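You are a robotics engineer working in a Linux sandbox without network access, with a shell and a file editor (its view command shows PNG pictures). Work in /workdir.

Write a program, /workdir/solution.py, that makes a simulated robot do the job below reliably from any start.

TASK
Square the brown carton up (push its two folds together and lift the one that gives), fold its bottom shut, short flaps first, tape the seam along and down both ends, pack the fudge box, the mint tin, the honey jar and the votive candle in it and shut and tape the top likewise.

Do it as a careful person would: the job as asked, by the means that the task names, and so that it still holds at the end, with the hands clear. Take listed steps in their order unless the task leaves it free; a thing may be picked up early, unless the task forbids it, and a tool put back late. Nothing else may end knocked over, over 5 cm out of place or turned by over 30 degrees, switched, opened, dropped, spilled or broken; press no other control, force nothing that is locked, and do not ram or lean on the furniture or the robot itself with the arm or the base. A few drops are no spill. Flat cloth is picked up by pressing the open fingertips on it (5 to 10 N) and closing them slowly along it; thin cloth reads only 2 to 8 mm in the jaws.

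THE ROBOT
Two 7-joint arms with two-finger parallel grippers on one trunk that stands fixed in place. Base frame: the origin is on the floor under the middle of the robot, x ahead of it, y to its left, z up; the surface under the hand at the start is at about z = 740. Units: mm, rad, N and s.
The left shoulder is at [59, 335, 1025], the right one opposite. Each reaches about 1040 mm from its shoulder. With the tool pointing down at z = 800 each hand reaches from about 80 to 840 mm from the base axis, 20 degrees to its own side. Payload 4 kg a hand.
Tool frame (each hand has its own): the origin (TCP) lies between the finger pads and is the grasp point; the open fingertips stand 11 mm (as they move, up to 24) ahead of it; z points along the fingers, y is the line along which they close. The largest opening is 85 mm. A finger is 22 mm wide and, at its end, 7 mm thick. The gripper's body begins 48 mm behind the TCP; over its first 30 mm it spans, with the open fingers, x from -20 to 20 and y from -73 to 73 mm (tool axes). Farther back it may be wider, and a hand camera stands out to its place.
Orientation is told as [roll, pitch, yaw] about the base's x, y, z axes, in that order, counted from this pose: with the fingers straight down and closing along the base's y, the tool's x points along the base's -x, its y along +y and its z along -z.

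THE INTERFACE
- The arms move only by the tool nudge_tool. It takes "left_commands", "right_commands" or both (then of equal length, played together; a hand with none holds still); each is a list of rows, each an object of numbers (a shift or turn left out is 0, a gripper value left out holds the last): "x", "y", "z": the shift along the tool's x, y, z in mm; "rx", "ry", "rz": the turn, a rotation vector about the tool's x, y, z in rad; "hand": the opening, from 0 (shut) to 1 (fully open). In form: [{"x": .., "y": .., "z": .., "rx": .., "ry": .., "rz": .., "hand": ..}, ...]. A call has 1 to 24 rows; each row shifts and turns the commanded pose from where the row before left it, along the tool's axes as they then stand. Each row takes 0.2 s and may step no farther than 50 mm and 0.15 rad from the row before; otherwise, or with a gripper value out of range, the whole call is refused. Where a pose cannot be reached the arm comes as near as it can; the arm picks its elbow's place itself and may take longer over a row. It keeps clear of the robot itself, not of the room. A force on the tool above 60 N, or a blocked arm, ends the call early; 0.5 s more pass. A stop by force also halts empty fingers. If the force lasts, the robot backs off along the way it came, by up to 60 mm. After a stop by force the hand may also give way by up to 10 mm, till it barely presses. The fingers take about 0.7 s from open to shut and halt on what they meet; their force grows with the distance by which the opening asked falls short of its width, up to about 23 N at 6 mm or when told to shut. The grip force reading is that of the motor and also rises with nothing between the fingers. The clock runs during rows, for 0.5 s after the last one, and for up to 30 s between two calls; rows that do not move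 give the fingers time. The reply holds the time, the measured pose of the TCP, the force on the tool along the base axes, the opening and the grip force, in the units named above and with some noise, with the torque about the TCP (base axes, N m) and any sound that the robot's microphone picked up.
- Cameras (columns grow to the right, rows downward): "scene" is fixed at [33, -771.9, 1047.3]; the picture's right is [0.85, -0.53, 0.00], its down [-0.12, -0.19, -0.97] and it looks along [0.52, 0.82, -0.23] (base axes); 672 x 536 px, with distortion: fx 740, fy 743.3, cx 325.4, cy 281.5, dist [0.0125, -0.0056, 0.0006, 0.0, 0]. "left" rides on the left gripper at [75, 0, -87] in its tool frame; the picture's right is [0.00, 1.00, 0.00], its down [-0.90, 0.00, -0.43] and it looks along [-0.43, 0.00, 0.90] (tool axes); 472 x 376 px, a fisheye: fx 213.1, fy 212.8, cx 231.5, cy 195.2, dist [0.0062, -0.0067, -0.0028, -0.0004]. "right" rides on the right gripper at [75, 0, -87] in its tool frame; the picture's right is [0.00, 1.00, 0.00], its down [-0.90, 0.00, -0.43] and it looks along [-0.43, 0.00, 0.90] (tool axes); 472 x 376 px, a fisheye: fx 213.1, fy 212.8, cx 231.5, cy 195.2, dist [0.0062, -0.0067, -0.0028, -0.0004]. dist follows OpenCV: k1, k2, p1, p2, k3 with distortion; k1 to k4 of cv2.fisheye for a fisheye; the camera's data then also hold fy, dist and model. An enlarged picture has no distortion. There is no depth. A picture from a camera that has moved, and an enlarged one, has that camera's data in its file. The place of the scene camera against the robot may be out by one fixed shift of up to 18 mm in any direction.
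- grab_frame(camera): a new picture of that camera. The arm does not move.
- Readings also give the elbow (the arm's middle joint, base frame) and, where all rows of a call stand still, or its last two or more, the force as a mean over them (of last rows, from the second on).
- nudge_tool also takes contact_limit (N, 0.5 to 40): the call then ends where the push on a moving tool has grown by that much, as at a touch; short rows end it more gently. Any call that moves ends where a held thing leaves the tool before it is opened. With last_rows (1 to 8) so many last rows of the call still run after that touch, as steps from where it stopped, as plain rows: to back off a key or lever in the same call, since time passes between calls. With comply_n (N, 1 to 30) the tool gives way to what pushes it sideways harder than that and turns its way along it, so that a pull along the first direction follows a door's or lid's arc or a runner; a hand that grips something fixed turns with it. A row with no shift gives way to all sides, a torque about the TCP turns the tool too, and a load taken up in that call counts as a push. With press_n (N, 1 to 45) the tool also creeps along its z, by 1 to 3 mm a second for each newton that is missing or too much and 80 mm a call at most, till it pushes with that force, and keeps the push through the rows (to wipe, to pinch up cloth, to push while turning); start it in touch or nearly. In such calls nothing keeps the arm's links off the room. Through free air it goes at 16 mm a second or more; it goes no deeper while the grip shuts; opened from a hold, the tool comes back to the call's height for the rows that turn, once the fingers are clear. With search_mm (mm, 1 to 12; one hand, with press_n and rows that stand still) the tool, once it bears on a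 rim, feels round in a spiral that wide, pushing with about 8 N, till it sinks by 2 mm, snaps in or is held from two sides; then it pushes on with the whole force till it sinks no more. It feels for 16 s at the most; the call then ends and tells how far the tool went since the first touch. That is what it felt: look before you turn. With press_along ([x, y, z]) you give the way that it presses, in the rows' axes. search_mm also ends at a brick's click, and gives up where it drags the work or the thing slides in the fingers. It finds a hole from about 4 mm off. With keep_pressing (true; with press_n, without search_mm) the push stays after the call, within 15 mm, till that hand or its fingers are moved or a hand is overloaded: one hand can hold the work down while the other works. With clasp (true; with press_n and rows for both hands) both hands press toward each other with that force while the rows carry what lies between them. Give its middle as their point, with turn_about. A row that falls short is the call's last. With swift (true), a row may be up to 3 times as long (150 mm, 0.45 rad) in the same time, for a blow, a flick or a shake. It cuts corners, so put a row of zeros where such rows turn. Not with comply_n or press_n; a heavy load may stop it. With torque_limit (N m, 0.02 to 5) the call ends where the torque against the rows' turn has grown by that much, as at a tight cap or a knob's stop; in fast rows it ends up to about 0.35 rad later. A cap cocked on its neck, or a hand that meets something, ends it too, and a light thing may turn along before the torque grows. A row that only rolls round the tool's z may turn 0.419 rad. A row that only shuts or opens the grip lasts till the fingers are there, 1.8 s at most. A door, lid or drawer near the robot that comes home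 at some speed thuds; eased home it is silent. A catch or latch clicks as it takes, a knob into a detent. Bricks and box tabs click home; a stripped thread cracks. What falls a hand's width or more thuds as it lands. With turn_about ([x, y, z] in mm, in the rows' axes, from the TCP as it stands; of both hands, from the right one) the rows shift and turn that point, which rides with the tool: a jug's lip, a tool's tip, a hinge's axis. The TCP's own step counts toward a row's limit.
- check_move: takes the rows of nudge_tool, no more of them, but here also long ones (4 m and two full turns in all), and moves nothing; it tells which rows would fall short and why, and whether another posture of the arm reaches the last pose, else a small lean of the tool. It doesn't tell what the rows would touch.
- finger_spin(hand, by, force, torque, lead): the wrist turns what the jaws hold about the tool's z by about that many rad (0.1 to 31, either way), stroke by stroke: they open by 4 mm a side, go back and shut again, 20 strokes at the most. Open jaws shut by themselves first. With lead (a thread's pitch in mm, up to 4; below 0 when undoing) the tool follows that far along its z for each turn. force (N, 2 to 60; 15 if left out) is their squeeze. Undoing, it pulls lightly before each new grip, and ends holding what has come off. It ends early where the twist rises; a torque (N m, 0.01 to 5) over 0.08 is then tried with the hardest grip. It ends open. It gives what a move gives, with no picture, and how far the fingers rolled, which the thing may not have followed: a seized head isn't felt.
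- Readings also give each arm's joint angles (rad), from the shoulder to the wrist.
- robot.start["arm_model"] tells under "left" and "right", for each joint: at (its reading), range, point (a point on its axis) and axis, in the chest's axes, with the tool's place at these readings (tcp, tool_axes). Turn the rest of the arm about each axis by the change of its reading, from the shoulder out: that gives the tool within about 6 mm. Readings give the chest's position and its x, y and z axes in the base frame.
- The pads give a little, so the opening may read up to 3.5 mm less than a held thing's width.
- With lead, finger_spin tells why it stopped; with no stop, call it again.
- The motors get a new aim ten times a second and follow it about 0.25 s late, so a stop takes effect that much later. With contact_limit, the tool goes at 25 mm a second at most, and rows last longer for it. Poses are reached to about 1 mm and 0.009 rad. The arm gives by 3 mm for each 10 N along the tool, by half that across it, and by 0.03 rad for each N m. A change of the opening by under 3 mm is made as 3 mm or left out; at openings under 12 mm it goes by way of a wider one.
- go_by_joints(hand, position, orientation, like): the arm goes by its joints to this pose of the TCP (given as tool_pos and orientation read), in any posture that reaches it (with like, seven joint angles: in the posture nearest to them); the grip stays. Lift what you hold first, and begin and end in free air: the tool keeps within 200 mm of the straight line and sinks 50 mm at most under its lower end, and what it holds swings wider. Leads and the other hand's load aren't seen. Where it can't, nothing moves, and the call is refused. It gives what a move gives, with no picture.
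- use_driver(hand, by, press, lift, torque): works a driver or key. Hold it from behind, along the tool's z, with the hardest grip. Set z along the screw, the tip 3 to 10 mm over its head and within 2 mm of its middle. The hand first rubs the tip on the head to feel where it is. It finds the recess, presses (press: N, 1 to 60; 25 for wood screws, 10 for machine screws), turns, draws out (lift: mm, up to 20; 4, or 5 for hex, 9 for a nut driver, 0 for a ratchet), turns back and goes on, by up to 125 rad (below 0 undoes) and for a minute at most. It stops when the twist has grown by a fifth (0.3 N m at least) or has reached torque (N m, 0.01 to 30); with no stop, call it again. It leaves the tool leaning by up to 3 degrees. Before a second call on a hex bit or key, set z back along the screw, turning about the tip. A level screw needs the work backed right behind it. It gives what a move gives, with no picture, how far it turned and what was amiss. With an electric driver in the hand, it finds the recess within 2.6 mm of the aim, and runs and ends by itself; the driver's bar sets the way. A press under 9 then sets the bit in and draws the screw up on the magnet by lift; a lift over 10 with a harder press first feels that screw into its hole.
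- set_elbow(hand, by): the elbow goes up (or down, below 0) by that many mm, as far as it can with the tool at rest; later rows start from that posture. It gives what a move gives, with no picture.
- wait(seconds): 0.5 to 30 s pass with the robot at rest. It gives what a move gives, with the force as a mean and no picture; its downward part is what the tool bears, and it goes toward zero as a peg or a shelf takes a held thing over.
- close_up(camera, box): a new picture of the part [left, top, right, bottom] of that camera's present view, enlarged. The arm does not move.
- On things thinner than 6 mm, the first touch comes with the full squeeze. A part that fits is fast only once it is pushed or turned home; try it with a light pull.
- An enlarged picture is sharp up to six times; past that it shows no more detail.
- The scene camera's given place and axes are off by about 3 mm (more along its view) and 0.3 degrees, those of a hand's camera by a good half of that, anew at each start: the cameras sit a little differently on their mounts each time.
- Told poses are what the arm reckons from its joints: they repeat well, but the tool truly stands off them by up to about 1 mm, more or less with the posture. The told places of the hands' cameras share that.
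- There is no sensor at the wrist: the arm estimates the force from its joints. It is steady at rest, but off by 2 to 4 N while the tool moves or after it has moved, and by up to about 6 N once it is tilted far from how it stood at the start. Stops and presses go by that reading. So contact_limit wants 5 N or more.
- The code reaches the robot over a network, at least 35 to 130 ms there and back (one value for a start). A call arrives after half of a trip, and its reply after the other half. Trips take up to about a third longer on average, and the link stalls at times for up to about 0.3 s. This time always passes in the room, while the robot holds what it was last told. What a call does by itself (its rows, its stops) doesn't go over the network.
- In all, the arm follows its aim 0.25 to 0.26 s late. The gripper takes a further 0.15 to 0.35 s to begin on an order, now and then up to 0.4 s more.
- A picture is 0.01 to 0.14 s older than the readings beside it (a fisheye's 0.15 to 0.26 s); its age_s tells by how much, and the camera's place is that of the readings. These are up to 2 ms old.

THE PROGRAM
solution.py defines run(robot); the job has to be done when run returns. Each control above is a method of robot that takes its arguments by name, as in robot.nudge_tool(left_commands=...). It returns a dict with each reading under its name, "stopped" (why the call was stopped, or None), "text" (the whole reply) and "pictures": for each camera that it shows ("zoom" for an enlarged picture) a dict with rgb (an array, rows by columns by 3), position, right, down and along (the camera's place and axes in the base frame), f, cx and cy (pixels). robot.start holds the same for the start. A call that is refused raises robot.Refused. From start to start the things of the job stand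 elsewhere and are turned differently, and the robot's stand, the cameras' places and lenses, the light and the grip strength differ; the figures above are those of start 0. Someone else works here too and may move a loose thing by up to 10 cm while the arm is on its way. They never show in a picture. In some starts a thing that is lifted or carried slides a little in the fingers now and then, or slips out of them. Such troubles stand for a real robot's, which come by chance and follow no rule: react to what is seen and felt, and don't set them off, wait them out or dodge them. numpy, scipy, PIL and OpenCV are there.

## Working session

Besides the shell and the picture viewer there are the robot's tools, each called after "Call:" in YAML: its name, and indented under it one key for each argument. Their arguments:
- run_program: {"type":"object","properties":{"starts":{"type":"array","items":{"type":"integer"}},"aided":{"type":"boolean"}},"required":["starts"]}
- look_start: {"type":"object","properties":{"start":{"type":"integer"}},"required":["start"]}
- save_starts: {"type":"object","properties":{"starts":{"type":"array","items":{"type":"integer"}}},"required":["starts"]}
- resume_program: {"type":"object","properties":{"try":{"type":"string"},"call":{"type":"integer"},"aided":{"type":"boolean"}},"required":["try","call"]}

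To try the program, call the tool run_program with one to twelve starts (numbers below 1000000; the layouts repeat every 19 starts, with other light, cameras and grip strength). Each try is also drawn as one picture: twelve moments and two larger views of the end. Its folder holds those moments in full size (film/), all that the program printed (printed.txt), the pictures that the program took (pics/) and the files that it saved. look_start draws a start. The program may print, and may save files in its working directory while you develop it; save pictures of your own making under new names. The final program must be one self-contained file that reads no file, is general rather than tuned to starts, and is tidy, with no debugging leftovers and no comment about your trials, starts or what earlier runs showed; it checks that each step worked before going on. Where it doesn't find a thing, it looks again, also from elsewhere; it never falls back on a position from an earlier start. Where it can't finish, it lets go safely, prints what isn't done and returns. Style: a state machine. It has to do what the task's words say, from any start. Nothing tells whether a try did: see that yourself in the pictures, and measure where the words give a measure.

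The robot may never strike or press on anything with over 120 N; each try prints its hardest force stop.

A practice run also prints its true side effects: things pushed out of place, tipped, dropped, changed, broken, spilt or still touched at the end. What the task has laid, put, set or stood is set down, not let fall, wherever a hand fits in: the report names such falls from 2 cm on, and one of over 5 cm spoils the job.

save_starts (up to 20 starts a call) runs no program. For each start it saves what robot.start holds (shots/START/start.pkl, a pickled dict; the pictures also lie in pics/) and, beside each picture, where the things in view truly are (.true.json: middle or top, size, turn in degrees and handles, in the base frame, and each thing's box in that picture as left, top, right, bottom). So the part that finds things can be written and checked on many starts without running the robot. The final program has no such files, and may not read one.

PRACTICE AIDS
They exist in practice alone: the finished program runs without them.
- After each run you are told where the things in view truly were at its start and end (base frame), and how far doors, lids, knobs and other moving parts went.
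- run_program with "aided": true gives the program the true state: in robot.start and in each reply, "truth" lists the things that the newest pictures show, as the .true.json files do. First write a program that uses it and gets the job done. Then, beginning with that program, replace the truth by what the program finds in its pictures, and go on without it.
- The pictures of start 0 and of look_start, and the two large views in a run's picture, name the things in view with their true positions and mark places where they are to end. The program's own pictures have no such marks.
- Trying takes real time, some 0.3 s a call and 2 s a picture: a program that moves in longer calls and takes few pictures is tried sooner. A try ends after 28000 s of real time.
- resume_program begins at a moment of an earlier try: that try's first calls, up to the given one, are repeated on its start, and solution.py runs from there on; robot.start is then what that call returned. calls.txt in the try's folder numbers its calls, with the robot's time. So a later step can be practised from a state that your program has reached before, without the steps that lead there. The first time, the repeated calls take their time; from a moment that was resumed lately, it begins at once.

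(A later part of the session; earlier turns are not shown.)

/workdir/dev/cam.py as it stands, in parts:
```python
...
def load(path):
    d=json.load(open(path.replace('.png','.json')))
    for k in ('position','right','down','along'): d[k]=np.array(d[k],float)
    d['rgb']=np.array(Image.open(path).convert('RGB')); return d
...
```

View /tmp/m.png

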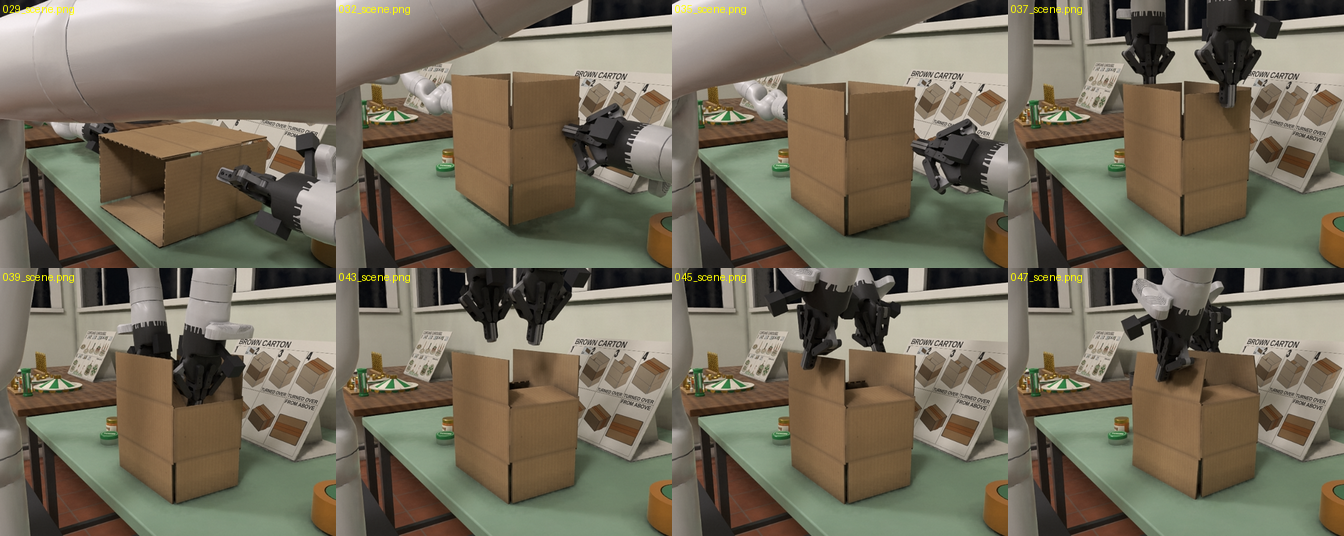

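```bash
cd /workdir; ls; ls dev; cat dev/lib.py; cat dev/st.py; cat dev/mk.py; cat dev/last.sh
```

```text
dev
pics
runs
shots
solution.py
start0
base.py
cam.py
e1.py
e2.py
e3.py
kin.py
last.sh
lib.py
mk.py
mont.py
st.py
import math, pickle, base64
import numpy as np
import cv2
from scipy.spatial.transform import Rotation as Rot
np.set_printoptions(precision=2, suppress=True, linewidth=200)
R0 = np.diag([-1.0, 1.0, -1.0])
LOGF=[]
def log(*a):
    if not LOGF: LOGF.append(open('log.txt','w'))
    print(*a,file=LOGF[0],flush=True)
def A(*v): return np.array(v, float)
X,Y,Z=np.eye(3)
HANDS=('left','right')
def unit(v):
    v=np.asarray(v,float); return v/np.linalg.norm(v)
def sind(d): return math.sin(math.radians(d))
def cosd(d): return math.cos(math.radians(d))
def rot(axis, deg): return cv2.Rodrigues(unit(axis)*math.radians(deg))[0]
def rotvec(R): return Rot.from_matrix(R).as_rotvec()
def rpy2R(o): return Rot.from_euler('xyz', o).as_matrix() @ R0
def R2rpy(R): return Rot.from_matrix(R@R0.T).as_euler('xyz')
def frame(z, x):
    z=unit(z); x=np.asarray(x,float); x=unit(x-z*(x@z)); return np.column_stack([x,np.cross(z,x),z])
def tip(w): return 11+math.sqrt(56.8**2-(37.06-(85-w)/2)**2)-43.04
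class Halt(Exception): pass
class Arm:
    def __init__(s,start,h):
        m=start['arm_model'][h]; C=np.array(start['chest axes'],float).T; c=np.array(start['chest position'],float)
        s.at=np.array(m['at']); s.lo,s.hi=np.array(m['range']).T
        s.pt=np.array(m['point'])@C.T+c; s.ax=np.array([unit(a) for a in m['axis']])@C.T
        s.tcp=C@np.array(m['tcp'])+c; s.R=Rot.from_matrix(C@np.array(m['tool_axes']).T).as_matrix()
    def fk(s,q):
        R=np.eye(3); t=np.zeros(3); pts=np.empty((7,3)); axs=np.empty((7,3))
        for i in range(7):
            pts[i]=R@s.pt[i]+t; axs[i]=R@s.ax[i]
            Q=cv2.Rodrigues(axs[i]*(q[i]-s.at[i]))[0]
            R=Q@R; t=Q@(t-pts[i])+pts[i]
        return R@s.tcp+t,R@s.R,pts,axs
    def ik(s,p,R,q,iters=40,clip=False):
        q=np.array(q,float)
        for _ in range(iters):
            pp,RR,pts,axs=s.fk(q)
            e=np.r_[(p-pp)/300,cv2.Rodrigues(R@RR.T)[0].ravel()]
            if np.linalg.norm(e)<2e-3: return q,True
            J=np.vstack([np.cross(axs,pp-pts).T/300,axs.T])
            d=J.T@np.linalg.solve(J@J.T+1e-3*np.eye(6),e)
            q=q+d*min(1,0.5/np.abs(d).max())
            if clip: q=np.clip(q,s.lo+0.02,s.hi-0.02)
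        return q,False
    def postures(s,p,R,n=40):
        rng=np.random.default_rng(0); out=[]
        for _ in range(n):
            q0=rng.uniform([-1.5,0,-2,0.6,-2.5,-1.8,-3],[1.5,1.3,2,2.3,2.5,1.8,3])
            q,ok=s.ik(p,R,q0)
            q=(q+np.pi)%(2*np.pi)-np.pi
            m=np.minimum(q-s.lo,s.hi-q).min()
            if ok and m>0.03: out.append((min(m,0.7)+s.fk(q)[2][3][2]/300-0.1*abs(q[4])-0.1*abs(q[2]),q))
        return [q for _,q in sorted(out,key=lambda x:-x[0])]
def blend(R,Q,extra=0):
    """swing/twist path from R to Q; returns (function of s, swing, twist)"""
    ax=np.cross(R[:,2],Q[:,2]); sw=math.atan2(np.linalg.norm(ax),R[:,2]@Q[:,2])
    ax=unit(ax) if np.linalg.norm(ax)>1e-9 else R[:,0]
    D=(cv2.Rodrigues(ax*sw)[0]@R).T@Q
    tw=math.atan2(D[1,0],D[0,0])+extra
    return (lambda s:cv2.Rodrigues(ax*sw*s)[0]@R@cv2.Rodrigues(Z*tw*s)[0]),sw,tw
class Rob:
    def __init__(s, robot):
        s.r=robot; s.last=robot.start; s.p={}; s.R={}; s.n=0; s.g={'left':1.0,'right':1.0}
        s.arm={h:Arm(robot.start,h) for h in HANDS}
        s.sync()
    def call(s,name,**kw):
        s.n+=1; r=getattr(s.r,name)(**kw)
        if name in('nudge_tool','go_by_joints','wait','set_elbow'):
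            s.last=r
            for l in r['text'].split('\n'):
                if not l.startswith(('time_s','left_','right_','chest','left joints','right joints')): log('   TXT',l[:400])
        return r
    def sync(s,hs=HANDS):
        for h in hs: s.p[h],s.R[h]=s.pose(h)
    def pose(s,h): return np.array(s.last[h+'_tool_pos']),rpy2R(s.last[h+'_orientation'])
    def q(s,h): return np.array(s.last[h+'_joint angles'])
    def F(s,h): return np.array(s.last[h+'_ft_force'])
    def jump(s,h,p,R,like=None):
        if like is None: like=s.arm[h].postures(p,R)[0]
        s.call('go_by_joints',hand=h,position=[float(v) for v in p],orientation=[float(v) for v in R2rpy(R)],like=[float(v) for v in like])
        log('jump',h,like,s.q(h)); s.sync([h])
    def play(s, poses, **kw):
        n=max(len(v) for v in poses.values())
        for k in range(0,n,24):
            args={}
            for h,v in poses.items():
                v=v+[v[-1]]*(n-len(v)); p,R=s.p[h],s.R[h]; rows=[]
                for q,Q,g in v[k:k+24]:
                    d=R.T@(q-p); rv=rotvec(R.T@Q)
                    row=dict(zip(('x','y','z','rx','ry','rz'),map(float,[*d,*rv])))
                    if g is not None: row['hand']=s.g[h]=float(g)
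                    rows.append(row); p,R=q,Q
                args[h+'_commands']=rows; s.p[h],s.R[h]=p,R
            s.call('nudge_tool',**args,**kw)
            if s.last['stopped']:
                log('STOP',s.last['stopped']); s.sync(); return False
            if 'out of reach' in s.last['text']:
                log('SHORT',[s.q(h) for h in poses]); s.sync(poses); return False
            if 'press_n' in kw or 'comply_n' in kw: s.sync(poses)
        return True
    def go(s,left=None,right=None,step=48,ang=0.145,**kw):
        """waypoints (p,R[,hand]); both hands reach their k-th waypoints together"""
        ways={h:list(w) for h,w in (('left',left),('right',right)) if w}
        out={h:[] for h in ways}; cur={h:(s.p[h],s.R[h]) for h in ways}; jq={h:s.q(h) for h in ways}
        for k in range(max(map(len,ways.values()))):
            seg={}; n=1
            for h,way in ways.items():
                w=way[k] if k<len(way) else (None,None); p,R=cur[h]
                q=p if w[0] is None else np.asarray(w[0],float); Q=R if w[1] is None else w[1]
                f,sw,tw=blend(R,Q); j=jq[h]
                m=int(np.linalg.norm(q-p)/120+(sw+abs(tw))/0.5)+1
                for i in range(1,m+1): j,_=s.arm[h].ik(p+(q-p)*i/m,f(i/m),j,8)
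                if abs(j[6])>math.pi and sw+abs(tw)>0.5:
                    e=-2*math.pi*np.sign(j[6]); f,sw,tw=blend(R,Q,e*(s.arm[h].ax[6]@s.arm[h].R[:,2]>0 or -1)); j[6]+=e
                jq[h]=j
                n=max(n,math.ceil(max(np.linalg.norm(q-p)/step,math.hypot(sw,tw)/ang)-1e-6))
                seg[h]=(p,q,f,w[2] if len(w)>2 else None); cur[h]=(q,Q)
            for h,(p,q,f,g) in seg.items():
                out[h]+=[(p+(q-p)*i/n,f(i/n),g) for i in range(1,n+1)]
        return s.play(out,**kw)
    def must(s,*a,**k):
        if not s.go(*a,**k): s.st('halt','scene',True); raise Halt()
    def truth(s,cam='scene'):
        r=s.call('grab_frame',camera=cam) if cam else s.last
        t=r['truth']; t=t['things'] if isinstance(t,dict) else t
        return {x['name'].replace('brown carton ','').replace(' flap',''):x for x in t}
    def st(s,tag='',cam=None,q=False):
        T=s.truth(cam); c=T.get('brown carton',{'centre':0,'yaw':0,'tilt':0})
        ang=' '.join('%s=%d'%(''.join(w[0] for w in n.split()),x['now']) for n,x in sorted(T.items()) if 'now' in x and (abs(x['now'])>=1))
        L=s.last; f=lambda v:'[%.0f %.0f %.0f]'%tuple(v); g=lambda v:'[%.1f %.1f %.1f]'%tuple(v)
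        log('#%d'%s.n,tag,'t=%.0f'%L['time_s'],f(c['centre']) if c['centre'] else '',c['yaw'],c['tilt'],ang,'FL',g(L['left_ft_force']),'FR',g(L['right_ft_force']),'eL',f(s.pose('left')[0]-s.p['left']),'eR',f(s.pose('right')[0]-s.p['right']),'g %.0f/%.0f %.0f/%.0f'%(L['left_width'],L['left_gripper_force'],L['right_width'],L['right_gripper_force']),*([s.q('left'),s.q('right')] if q else []))
        return T
    def mark(s,name):
        d={k:v for k,v in s.__dict__.items() if k not in('r','last','arm')}
        pickle.dump(d,open('ck_%s.pkl'%name,'wb')); log('MARK',name,s.n,'t=%.1f'%s.last['time_s'])
    def restore(s,blob):
        if blob: s.__dict__.update(pickle.loads(base64.b64decode(blob)))
def run(robot):
    b=Rob(robot); b.restore(BLOB)
    try: main(b)
    except Halt: log('HALT')
def locate(b,cam='scene'):
    T=b.truth(cam); f=np.array(T['brown carton']['centre'],float); l,r=[np.array(T[n]['centre'],float) for n in ('left wall','right wall')]
    c=(l+r)/2; e=l-r; e[2]=0; e1=unit(e); e1*=np.sign(e1[1]); log('locate',c,e1); return c,e1
def up(w,z): return (w[0]+Z*z,)+tuple(w[1:])
def pair(b,ws,**k): b.must(left=[w[0] for w in ws],right=[w[1] for w in ws],**k)
def stand_up(b,c,e1,c2,f1):
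    e2=np.cross(e1,Z); off=-e2*32+Z*42; cam=e2*cosd(55)+Z*sind(55)
    def C(c,gap,Q=np.eye(3)): return [(c+Q@(off+s*e1*(113.5+gap+tip(0))),Q@frame(-s*e1,cam),0) for s in (1,-1)]
    pair(b,[C(c+Z*70,50),C(c,30)]); b.st('beside','scene',q=True)
    pair(b,[C(c,4),C(c,-5)],step=9); b.st('clasp')
    yaw=math.degrees(math.atan2(np.cross(e1,f1)[2],e1@f1))
    def at(a):
        p=c+(c2-c)*a/90; p[2]=752+78.5*cosd(a)+125.5*sind(a)+10
        return C(p,-5,rot(Z,yaw*a/90)@rot(e1,a))
    pair(b,[at(a) for a in np.linspace(0,90,13)],step=25); b.st('turned','scene',q=True)
    Q=rot(Z,yaw)@rot(e1,90); c2=A(c2[0],c2[1],865.5)
    pair(b,[C(c2,-5,Q)],step=8); b.st('down')
    pair(b,[C(c2,5,Q),C(c2,35,Q)],step=12); b.st('released')
def short_flaps(b,h,e1,top=140):
    def F(s,a,r=52,extra=0):
        inw=-s*e1; R=frame(-Z+inw*0.2*min(1,a/60),-inw)
        d=Z*cosd(a)+inw*sind(a); n=-inw*cosd(a)+Z*sind(a)
        p=h-inw*110+d*r+n*(3.5+extra)+R[:,0]*10*np.clip((80-a)/12,-1,1)
        return (p-R[:,2]*tip(0),R,0)
    both=lambda *a,z=0:[up(F(s,*a),z) for s in (1,-1)]
    pair(b,[both(0,52,40,z=60),both(0,52,10)]); b.st('at short','scene',q=True)
    pair(b,[both(a) for a in np.linspace(0,top,13)],step=14); b.st('short','scene')
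    b.call('wait',seconds=4)
    pair(b,[both(a) for a in np.linspace(top,70,6)[1:]]+[both(70,z=80)]); b.st('short rest')
def long_flaps(b,h,e1):
    e2=np.cross(e1,Z)
    def F(s,a,r=56,extra=0):
        inw=-s*e2; R=frame(rot(e1,s*10*min(1,a/45))@rot(e2,-s*30)@-Z,-inw)
        d=Z*cosd(a)+inw*sind(a); n=-inw*cosd(a)+Z*sind(a)
        p=h+s*e1*16-inw*75+d*r+n*(3.5+extra)+R[:,0]*10*np.clip((80-a)/12,-1,1)
        return (p-R[:,2]*tip(0)+Z*3.5*sind(a),R,0)
    both=lambda *a,z=0:[up(F(s,*a),z) for s in (1,-1)]
    pair(b,[both(0,56,25,z=70),both(0,56,10)]); b.st('at long','scene',q=True)
    pair(b,[both(a) for a in np.linspace(0,97,10)],step=12); b.st('long','scene')
    b.call('wait',seconds=4)
    pair(b,[both(a) for a in (80,65,50,35)]+[both(35,56,20,z=50)]); b.st('long rest')
import sys,base64,pickle,glob
# usage: mk.py exp.py [run ck]
src=open('/workdir/dev/lib.py').read()
blob=None
if len(sys.argv)>2:
    d=glob.glob('/workdir/runs/%03d_*'%int(sys.argv[2]))[0]
    raw=open(d+'/ck_%s.pkl'%sys.argv[3],'rb').read(); blob=base64.b64encode(raw).decode()
    n=pickle.loads(raw)['n']; print('resume',d.split('/')[-1],n,open(d+'/calls.txt').read().split('\n')[n-1])
open('/workdir/solution.py','w').write(src+'BLOB=%r\n'%blob+open('/workdir/dev/st.py').read()+open(sys.argv[1]).read())
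#!/bin/bash
ls -d /workdir/runs/* | sort -V | tail -${1:-1} | head -1
```

```bash
cd /workdir; cat dev/e1.py; cat dev/e2.py; cat dev/kin.py; cat dev/cam.py; cat dev/mont.py
```

```text
def main(b):
    T=b.truth(None); c=T['brown carton']; a=c['yaw']+90
    eu=A(cosd(a),sind(a),0); ev=np.cross(Z,eu); o=A(*c['centre'][:2],740)
    b.eu,b.ev,b.o=eu,ev,o
    P=lambda q:o+ev*q[0]+Z*q[1]
    def L(q,lean=4):
        R=rot(eu,-lean)@frame(-Z,ev); return (P(q)-R[:,2]*tip(0)+R[:,0]*11,R,0)
    def Rt(q,lean=0):
        R=rot(eu,-lean)@frame(-Z,-ev); return (P(q)-R[:,2]*tip(0)+R[:,0]*11,R,0)
    b.must(left=[L((120,120)),L((120,15))],right=[Rt((-270,120)),Rt((-270,15))]); b.st('over',q=True)
    b.must(left=[L((116,1.5)),L((106,1.5))],right=[Rt((-266,1)),Rt((-256,1))],step=6)
    b.must(left=[L((102,16.5))],right=[Rt((-252,1))],step=5); b.st('d8')
    b.must(left=[L((96,16.5))],right=[Rt((-246,1))],step=5); b.st('d14')
    def pose(th,a,sq,vb,depth,lr,ll,down=0):
        bb=th-a; B=A(vb,3.5)
        l=B+220*A(cosd(a),sind(a)); r=B+150*A(-cosd(bb),sind(bb)); d=unit(r-l)
        l=l+d*sq*A(1,1)+A(3.5*max(sind(a),sind(min(bb,90))),-3.5); l[1]=max(l[1],1.5+11*sind(ll)*1.0)
        r=r+3.5*A(-sind(bb),-cosd(bb))-d*sq
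        k=max(lr,bb-90); r=r+depth*A(-sind(k),-cosd(k))-A(0,down)
        return L(l,ll),Rt(r,lr)
    def run(rows,tag,left=True,cam=None,**k):
        w=[pose(*r) for r in rows]
        b.must(left=[x[0] for x in w] if left else None,right=[x[1] for x in w],**k); b.st(tag,cam)
    run([(8,8,14,-110,0,0,4),(12,12,10,-110,0,0,4),(20,20,6,-112,0,0,4)],'20',step=8)
    run([(25,12,6,-120,0,0,4),(30,0,5,-130,0,0,4)],'rolled',step=12,cam='scene')
    run([(45,0,4,-140,2,8,4),(60,0,4,-150,6,16,6)],'60',step=12)
    run([(75,0,4,-150,12,20,14),(90,2,4,-150,20,22,28)],'90',step=12)
    run([(105,15,4,-150,20,20,32),(120,30,4,-150,20,18,32)],'120',step=14)
    run([(130,40,4,-150,20,15,32),(135,45,7,-150,20,15,32)],'135',step=14,cam='scene')
    b.call('wait',seconds=3); b.st('held')
    run([(120,30,3,-150,20,18,32),(105,15,2,-150,20,20,32),(90,2,0,-150,20,22,30),(75,0,-3,-150,20,22,25)],'back',step=18)
    b.must(left=[(b.p['left']+ev*10,None),(b.p['left']+ev*30+Z*20,None),(b.p['left']+ev*60+Z*190,None)],right=[(b.p['right']-ev*10,None),(b.p['right']-ev*20+Z*30,None),(b.p['right']-ev*40+Z*90,None)]); b.st('free','scene')
    b.mark('square')
def main(b):
    c,e1=locate(b)
    stand_up(b,c,e1,A(435,-170,0),Y); b.mark('stood')
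    c,e1=locate(b)
    short_flaps(b,A(c[0],c[1],913),e1); b.mark('short')
    c,e1=locate(b)
    long_flaps(b,A(c[0],c[1],917),e1); b.mark('long')
    b.c,b.e1=locate(b)
    gu=A(cosd(36),sind(36),0); gw=np.cross(Z,gu); g0=A(527,-513,769)
    p=g0-gu*45-gw*17+Z*7; R=frame(-Z,gu)
    b.must(right=[(b.p['right']-Y*100+Z*20,None),(p+Z*250,R,0.6),(p+Z*80,R)]); T=b.st('above',q=True)
    b.must(right=[(p,R)],step=25); b.must(right=[(None,None,0)]); b.call('wait',seconds=0.5)
    b.must(right=[(p+Z*150,R)],step=15); b.must(right=[(p+Z*350,R)]); T=b.st('lift','right'); log(T.get('green tape gun'),b.last['right_ft_torque'])
    b.mark('gun')
import sys,pickle
sys.path.insert(0,'/workdir/dev')
from lib import *
start=pickle.load(open('/workdir/shots/0/start.pkl','rb'))
ARM={h:Arm(start,h) for h in HANDS}
SH={'left':A(59,335,1025),'right':A(59,-335,1025)}
def swivel(h,p,R,n=72):
    """(swivel deg, elbow, j4, j6) over the elbow circle; 0 = elbow up"""
    s=SH[h]; w=p-R[:,2]*309; d=np.linalg.norm(w-s); k=(w-s)/d
    if d>734 or d<243: return d,None
    a=(421**2-314**2+d*d)/(2*d); r=math.sqrt(max(0,421**2-a*a))
    up=unit(Z-k*k[2]); side=np.cross(k,up)*(1 if h=='right' else -1)
    out=[]
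    for t in np.arange(n)*360/n-180:
        e=s+k*a+r*(up*cosd(t)+side*sind(t)); f=unit(w-e)
        out.append((t,e,math.degrees(math.acos(np.clip(f@R[:,2],-1,1)))))
    return d,out
import json, numpy as np, cv2
from PIL import Image
def load(path):
    d=json.load(open(path.replace('.png','.json')))
    for k in ('position','right','down','along'): d[k]=np.array(d[k],float)
    d['rgb']=np.array(Image.open(path).convert('RGB')); return d
def project(pic,P):
    P=np.asarray(P,float); d=P-pic['position']
    x,y,z=d@pic['right'],d@pic['down'],d@pic['along']
    k=pic.get('dist'); m=pic.get('model'); fy=pic.get('fy',pic['f'])
    if m=='fisheye':
        r=np.hypot(x,y)+1e-9; t=np.arctan2(r,z); t2=t*t
        s=t*(1+t2*(k[0]+t2*(k[1]+t2*(k[2]+t2*k[3]))))/r; a,b=x*s,y*s
    else:
        z=np.maximum(z,1e-3); a,b=x/z,y/z
        if k is not None:
            r2=a*a+b*b; s=1+r2*(k[0]+r2*(k[1]+r2*k[4]))
            a,b=a*s+2*k[2]*a*b+k[3]*(r2+2*a*a), b*s+k[2]*(r2+2*b*b)+2*k[3]*a*b
    return np.stack([pic['cx']+pic['f']*a,pic['cy']+fy*b],-1)
def ray(pic,uv):
    uv=np.asarray(uv,float); a=(uv[...,0]-pic['cx'])/pic['f']; b=(uv[...,1]-pic['cy'])/pic.get('fy',pic['f'])
    k=pic.get('dist'); m=pic.get('model')
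    if m=='fisheye':
        rd=np.hypot(a,b)+1e-9; t=rd.copy()
        for _ in range(8):
            t2=t*t; t=rd/(1+t2*(k[0]+t2*(k[1]+t2*(k[2]+t2*k[3]))))
        x,y,z=a/rd*np.sin(t),b/rd*np.sin(t),np.cos(t)
    else:
        x,y=a,b
        if k is not None:
            for _ in range(8):
                r2=x*x+y*y; s=1+r2*(k[0]+r2*(k[1]+r2*k[4]))
                x,y=(a-2*k[2]*x*y-k[3]*(r2+2*x*x))/s,(b-k[2]*(r2+2*y*y)-2*k[3]*x*y)/s
        z=np.ones_like(x)
    v=x[...,None]*pic['right']+y[...,None]*pic['down']+z[...,None]*pic['along']
    return v/np.linalg.norm(v,axis=-1,keepdims=True)
def onz(pic,uv,z):
    v=ray(pic,uv); return pic['position']+v*((z-pic['position'][2])/v[...,2])[...,None]
def plane(pic,o,u,v,ur,vr,res=1.0):
    a=np.arange(ur[0],ur[1],res); b=np.arange(vr[0],vr[1],res)
    P=np.asarray(o,float)+a[None,:,None]*np.asarray(u,float)+b[:,None,None]*np.asarray(v,float)
    uv=project(pic,P).astype(np.float32)
    return cv2.remap(pic['rgb'],uv[...,0],uv[...,1],cv2.INTER_CUBIC)
def grid(im,ur,vr,res,step=20):
    im=im.copy()
    for a in np.arange(np.ceil(ur[0]/step)*step,ur[1],step):
        x=int(round((a-ur[0])/res)); ov=im.copy(); cv2.line(ov,(x,0),(x,im.shape[0]),(255,255,255),1); im=cv2.addWeighted(ov,.35,im,.65,0); cv2.putText(im,'%d'%a,(x+2,10),0,.35,(255,255,0))
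    for a in np.arange(np.ceil(vr[0]/step)*step,vr[1],step):
        y=int(round((a-vr[0])/res)); ov=im.copy(); cv2.line(ov,(0,y),(im.shape[1],y),(255,255,255),1); im=cv2.addWeighted(ov,.35,im,.65,0); cv2.putText(im,'%d'%a,(2,y-2),0,.35,(255,255,0))
    return im
import sys
from PIL import Image, ImageDraw
# usage: mont.py out cols maxw files...
out=sys.argv[1]; cols=int(sys.argv[2]); w=int(sys.argv[3]); fs=sys.argv[4:]
ims=[Image.open(f).convert('RGB') for f in fs]
ims=[im.resize((w,int(im.size[1]*w/im.size[0])),Image.LANCZOS) for im in ims]
rows=[ims[i:i+cols] for i in range(0,len(ims),cols)]
hs=[max(i.size[1] for i in r) for r in rows]
o=Image.new('RGB',(w*cols,sum(hs))); y=0; k=0
d=ImageDraw.Draw(o)
for r,h in zip(rows,hs):
    for j,im in enumerate(r):
        o.paste(im,(j*w,y)); d.text((j*w+3,y+3),fs[k].split('/')[-1],fill=(255,255,0)); k+=1
    y+=h
o.save(out)
```

```bash
cd /workdir; cat dev/e3.py; sed -n '/^BLOB/,$p' runs/026_start0/solution.py | cut -c1-260 | tail -n +2; ls runs/034_start0 runs/034_start0/pics runs/034_start0/film; cat runs/034_start0/log.txt | cut -c1-260
```

```text
def main(b):
    c,e1,e2=b.c,b.e1,b.e2
    b.must(right=[(b.p['right']+Z*60,None),(b.p['right']+Z*80-Y*200,None)]); b.st('up')
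    b.must(left=[(b.p['left']+Z*60,None)]); b.st('free','scene')
    R=frame(A(0,-0.3,-1),X)
    b.must(left=[(A(500,-130,1020),R,1)]); b.st('look','left')
    R=frame(A(-0.1,-0.5,-1),X)
    b.go(left=[(A(560,-130,960),R,1)]); b.st('look','left')
def main(b):
    c=A(423,-229.5,920.5); e1=unit(A(222,24,0)); e2=np.cross(Z,e1); b.c,b.e1,b.e2=c,e1,e2
    u=A(cosd(42),0,sind(42)); b.Gt=np.column_stack([u,-Y,np.cross(u,-Y)]); b.rt=A(43.2,-17.2,38)+141*u+50*Y
    def gun(s,z,psi):
        G=rot(e2,-psi)@np.column_stack([-Z,e1,-e2]); R=G@b.Gt.T
        return (c+e1*s+Z*z-R@b.rt,R)
    def rep(tag,cam=None):
        T=b.st(tag,cam); g=T.get('green tape gun'); p,R=b.pose('right')
        if g: log('      gun',R.T@(np.array(g['centre'])-p),R.T@(np.array(g['handles'][0])-p),g['tilt'],b.last['right_ft_torque'])
        return T
    R=b.R['right']
    Rd=frame(-Z,A(cosd(84),sind(84),0))
    b.must(right=[(A(450,-480,1130),Rd)],ang=0.1); rep('down','right')
    b.must(right=[(A(450,-480,1130),frame(-Z,X)),(A(500,-420,1150),frame(-Z,-e2))],ang=0.1); rep('yawed','right'); log(b.q('right'))
    b.must(right=[gun(160,60,0)],ang=0.1); b.call('wait',seconds=1); T=rep('vertical','right'); log(b.q('right'),list(T))
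    Rl=rot(e2,-15)@frame(-Z,-e1)
    H=lambda z,w:(c-e1*65+Z*z-Rl[:,2]*tip(w),Rl,w/85)
    b.must(left=[H(80,62),H(42,62)]); b.st('roof',q=True)
    b.must(left=[H(28,62)],step=7); b.must(left=[H(28,44)]); b.st('h1'); b.must(left=[H(12,44)],step=8); b.must(left=[H(12,26)]); b.st('h2')
    b.must(left=[H(-8,26)],step=8); b.st('h3','scene'); b.st('pic','left')
    b.mark('hold')
    b.must(right=[gun(150,-45,0),gun(132,-45,0)],step=20); T=rep('at wall','right')
    for s in (128,125,122,119):
        b.must(right=[gun(s,-45,0)]); rep('s %d'%s)
    for z in (-35,-20,-5):
        b.must(right=[gun(119,z,0)],step=5); rep('z %d'%z)
    b.st('pic','right')
    for a in (30,60,90):
        b.must(right=[gun(112+7*cosd(a),-3+8*sind(a),0)],step=5); rep('a %d'%a)
    for s in (90,50,10):
        b.must(right=[gun(s,5,0)],step=8); T=rep('s %d'%s)
    b.st('pic','left'); b.st('pic','right'); b.st('pic','scene')
    b.mark('half')
runs/034_start0:
calls.txt
ck_short.pkl
ck_stood.pkl
film
film.png
log.txt
pics
printed.txt
solution.py

runs/034_start0/film:
00_0s.png
01_11s.png
02_16s.png
03_28s.png
04_33s.png
05_38s.png
06_39s.png
07_46s.png
08_54s.png
09_60s.png
10_64s.png
11_67s.png

runs/034_start0/pics:
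024_scene.json
024_scene.png
025_scene.json
025_scene.png
029_scene.json
029_scene.png
032_scene.json
032_scene.png
035_scene.json
035_scene.png
037_scene.json
037_scene.png
039_scene.json
039_scene.png
043_scene.json
043_scene.png
045_scene.json
045_scene.png
047_scene.json
047_scene.png
locate [ 435.  -189.5  819. ] [-0.07  1.    0.  ]
#21 beside t=39 [435 -186 742] -86.0 0 bw=92 lw=87 rw=87 FL [0.0 3.0 -1.1] FR [1.2 -1.3 1.8] eL [1 -1 1] eR [1 -0 -1] g 0/18 0/18 [-0.73  2.   -1.26  2.16  0.2   0.    1.28] [-1.16  1.45 -0.76  1.52 -0.32  1.48  1.76]
#22 clasp t=41 [437 -190 742] -86.0 0 bw=90 lw=89 rw=89 FL [-1.5 15.7 -1.3] FR [1.5 -12.1 2.2] eL [2 4 0] eR [2 -5 0] g 0/13 0/13
#24 turned t=44 [359 -170 885] -90.0 89 bw=90 lw=89 rw=89 FL [0.2 13.4 -1.7] FR [1.2 -13.2 1.1] eL [3 4 -1] eR [1 -5 -1] g 0/13 0/13 [-0.59  1.64 -1.24  1.88 -0.73  0.37  0.33] [-0.88  1.2  -0.45  1.59 -0.78  1.53  0.4 ]
#25 down t=45 [358 -170 866] -90.0 90 bw=90 lw=89 rw=89 FL [1.9 14.8 1.1] FR [2.2 -10.8 3.2] eL [2 4 1] eR [1 -6 1] g 0/14 0/13
#26 released t=46 [357 -170 866] -90.0 90 bw=90 lw=89 rw=89 FL [1.4 2.5 -2.5] FR [2.7 -0.9 0.3] eL [0 -1 0] eR [0 0 0] g 0/19 0/18
MARK stood 26 t=46.3
locate [ 433.5 -171.   866. ] [-0.  1.  0.]
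#29 at short t=50 [357 -170 866] -90.0 90 bw=90 ft=1 lw=89 rw=89 FL [2.3 0.5 -1.0] FR [0.5 1.1 1.8] eL [0 -1 1] eR [0 1 1] g 0/19 0/18 [ 0.97  0.56  0.34  1.3  -0.18  1.31 -2.21] [ 0.19  0.22  0.15  1.8  -0.04  1.13 -1.59]
#31 short t=54 [357 -171 866] -90.0 90 bw=90 ft=1 lb=134 lw=89 rb=134 rw=89 FL [0.8 -1.8 1.7] FR [0.9 2.5 2.0] eL [0 -2 1] eR [-1 2 1] g 0/14 0/13
#33 short rest t=60 [358 -170 866] -90.0 90 bw=90 ft=1 lb=78 lw=89 rb=78 rw=89 FL [1.0 0.1 -0.8] FR [1.8 -0.4 -1.4] eL [1 0 -0] eR [-0 -1 1] g 0/18 0/18
MARK short 33 t=60.2
locate [ 434.5 -171.5  866. ] [0. 1. 0.]
#36 at long t=64 [358 -170 866] -90.0 90 bw=90 ft=1 lb=78 lw=89 rb=78 rw=89 FL [1.2 1.0 -0.1] FR [0.7 -1.5 0.1] eL [1 -1 0] eR [-0 0 -0] g 0/19 0/18 [ 0.5   0.7  -0.17  1.15 -0.38  1.01 -0.46] [ 0.1   0.04  0.21  2.15 -0.61  1.09 -2.71]
   TXT stops so far: 1
   TXT stopped in row 12 (left hand): the arm was blocked; the commanded pose is now the measured one
STOP stopped in row 12 (left hand): the arm was blocked; the commanded pose is now the measured one
#38 halt t=66 [387 -170 866] -84.0 90 bb=14 bt=5 bw=90 fb=10 ft=-4 lb=78 lw=89 rb=80 rt=1 rw=89 FL [6.9 2.4 0.0] FR [-4.8 -1.7 1.1] eL [0 0 0] eR [0 0 0] g 0/13 0/13 [ 0.47  0.66 -0.2   1.31 -0.43  0.81 -0.4 ] [ 0.08  0.16  0.2   2.17 -0.77  0.97 -2.54]
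HALT
```

View /workdir/start0/pics/000_scene.png

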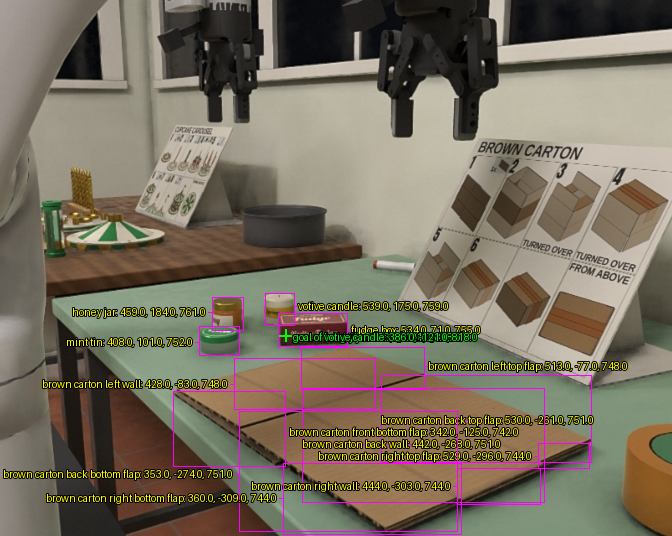

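```bash
cd /workdir; cat shots/0/pics/000_scene.true.json | python3 -c "
import json,sys
d=json.load(sys.stdin)
d=d['things'] if isinstance(d,dict) and 'things' in d else d
for x in d: print(json.dumps(x))
"; ls shots/0/pics
```

```text
{"name": "brown carton", "centre": [431.0, -118.0, 742.0], "size": [220.0, 101.0, 4.0], "yaw": -86.0, "tilt": 0, "foot_top_z": [740.0, 743.0]}
{"name": "fudge box", "centre": [534.0, 71.0, 755.0], "size": [92.0, 50.0, 30.0], "yaw": -25.0, "tilt": 0, "foot_top_z": [740.0, 770.0], "box": [278, 313, 347, 346]}
{"name": "brown carton inside", "top": [386.0, -121.0, 818.0], "size": [208.0, 138.0], "yaw": -86.0}
{"name": "mint tin", "centre": [408.0, 101.0, 752.0], "size": [52.0, 52.0, 25.0], "yaw": 139.0, "tilt": 0, "foot_top_z": [740.0, 765.0], "box": [199, 326, 239, 355]}
{"name": "honey jar", "centre": [459.0, 184.0, 761.0], "size": [44.0, 44.0, 42.0], "yaw": -97.0, "tilt": 0, "foot_top_z": [740.0, 782.0], "box": [212, 297, 243, 330]}
{"name": "votive candle", "centre": [539.0, 175.0, 759.0], "size": [44.0, 44.0, 39.0], "yaw": -90.0, "tilt": 0, "foot_top_z": [740.0, 779.0], "box": [265, 293, 294, 325]}
{"name": "brown carton back top flap", "centre": [530.0, -261.0, 751.0], "handles": [[560.0, -259.0, 751.0]], "moves": "turns", "axis": [-0.07, 1.0, 0.0], "pivot": [492.0, -264.0, 751.0], "now": 0.0, "shut_open": [90.0, 0.0], "box": [381, 375, 591, 462]}
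{"name": "brown carton back wall", "centre": [442.0, -268.0, 751.0], "moves": "turns", "axis": [-1.0, -0.07, 0.0], "pivot": [450.0, -377.0, 749.0], "now": 178.0, "shut_open": [90.0, 0.0], "box": [302, 388, 544, 502]}
{"name": "brown carton right top flap", "centre": [529.0, -296.0, 744.0], "handles": [[559.0, -294.0, 744.0]], "moves": "turns", "axis": [0.07, -1.0, 0.03], "pivot": [491.0, -299.0, 744.0], "now": -0.0, "shut_open": [90.0, 0.0], "box": [538, 443, 589, 468]}
{"name": "brown carton right wall", "centre": [444.0, -303.0, 744.0], "moves": "turns", "axis": [-1.0, -0.07, 0.0], "pivot": [439.0, -228.0, 743.0], "now": 2.0, "shut_open": [90.0, 0.0], "box": [457, 468, 540, 504]}
{"name": "brown carton front top flap", "centre": [519.0, -112.0, 742.0], "handles": [[549.0, -109.0, 742.0]], "moves": "turns", "axis": [0.07, -1.0, 0.0], "pivot": [481.0, -114.0, 742.0], "now": 0.0, "shut_open": [90.0, 0.0]}
{"name": "brown carton left top flap", "centre": [513.0, -77.0, 748.0], "handles": [[542.0, -75.0, 748.0]], "moves": "turns", "axis": [-0.07, 1.0, -0.03], "pivot": [475.0, -80.0, 748.0], "now": 0.0, "shut_open": [90.0, 0.0], "box": [301, 347, 424, 389]}
{"name": "brown carton left wall", "centre": [428.0, -83.0, 748.0], "moves": "turns", "axis": [-1.0, -0.07, 0.0], "pivot": [434.0, -158.0, 749.0], "now": 2.0, "shut_open": [90.0, 0.0], "box": [234, 358, 375, 409]}
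{"name": "brown carton back bottom flap", "centre": [353.0, -274.0, 751.0], "handles": [[326.0, -312.0, 751.0]], "moves": "turns", "axis": [0.07, -1.0, 0.0], "pivot": [391.0, -271.0, 751.0], "now": 0.0, "shut_open": [90.0, 0.0], "box": [239, 411, 457, 531]}
{"name": "brown carton right bottom flap", "centre": [360.0, -309.0, 744.0], "handles": [[328.0, -287.0, 744.0]], "moves": "turns", "axis": [-0.07, 1.0, -0.03], "pivot": [398.0, -306.0, 744.0], "now": -0.0, "shut_open": [90.0, 0.0], "box": [283, 463, 461, 534]}
{"name": "brown carton front bottom flap", "centre": [342.0, -125.0, 742.0], "handles": [[310.0, -91.0, 742.0]], "moves": "turns", "axis": [-0.07, 1.0, 0.0], "pivot": [380.0, -122.0, 742.0], "now": 0.0, "shut_open": [90.0, 0.0], "box": [173, 391, 285, 466]}
000_left.json
000_left.png
000_left.true.json
000_right.json
000_right.png
000_right.true.json
000_scene.json
000_scene.png
000_scene.true.json
```

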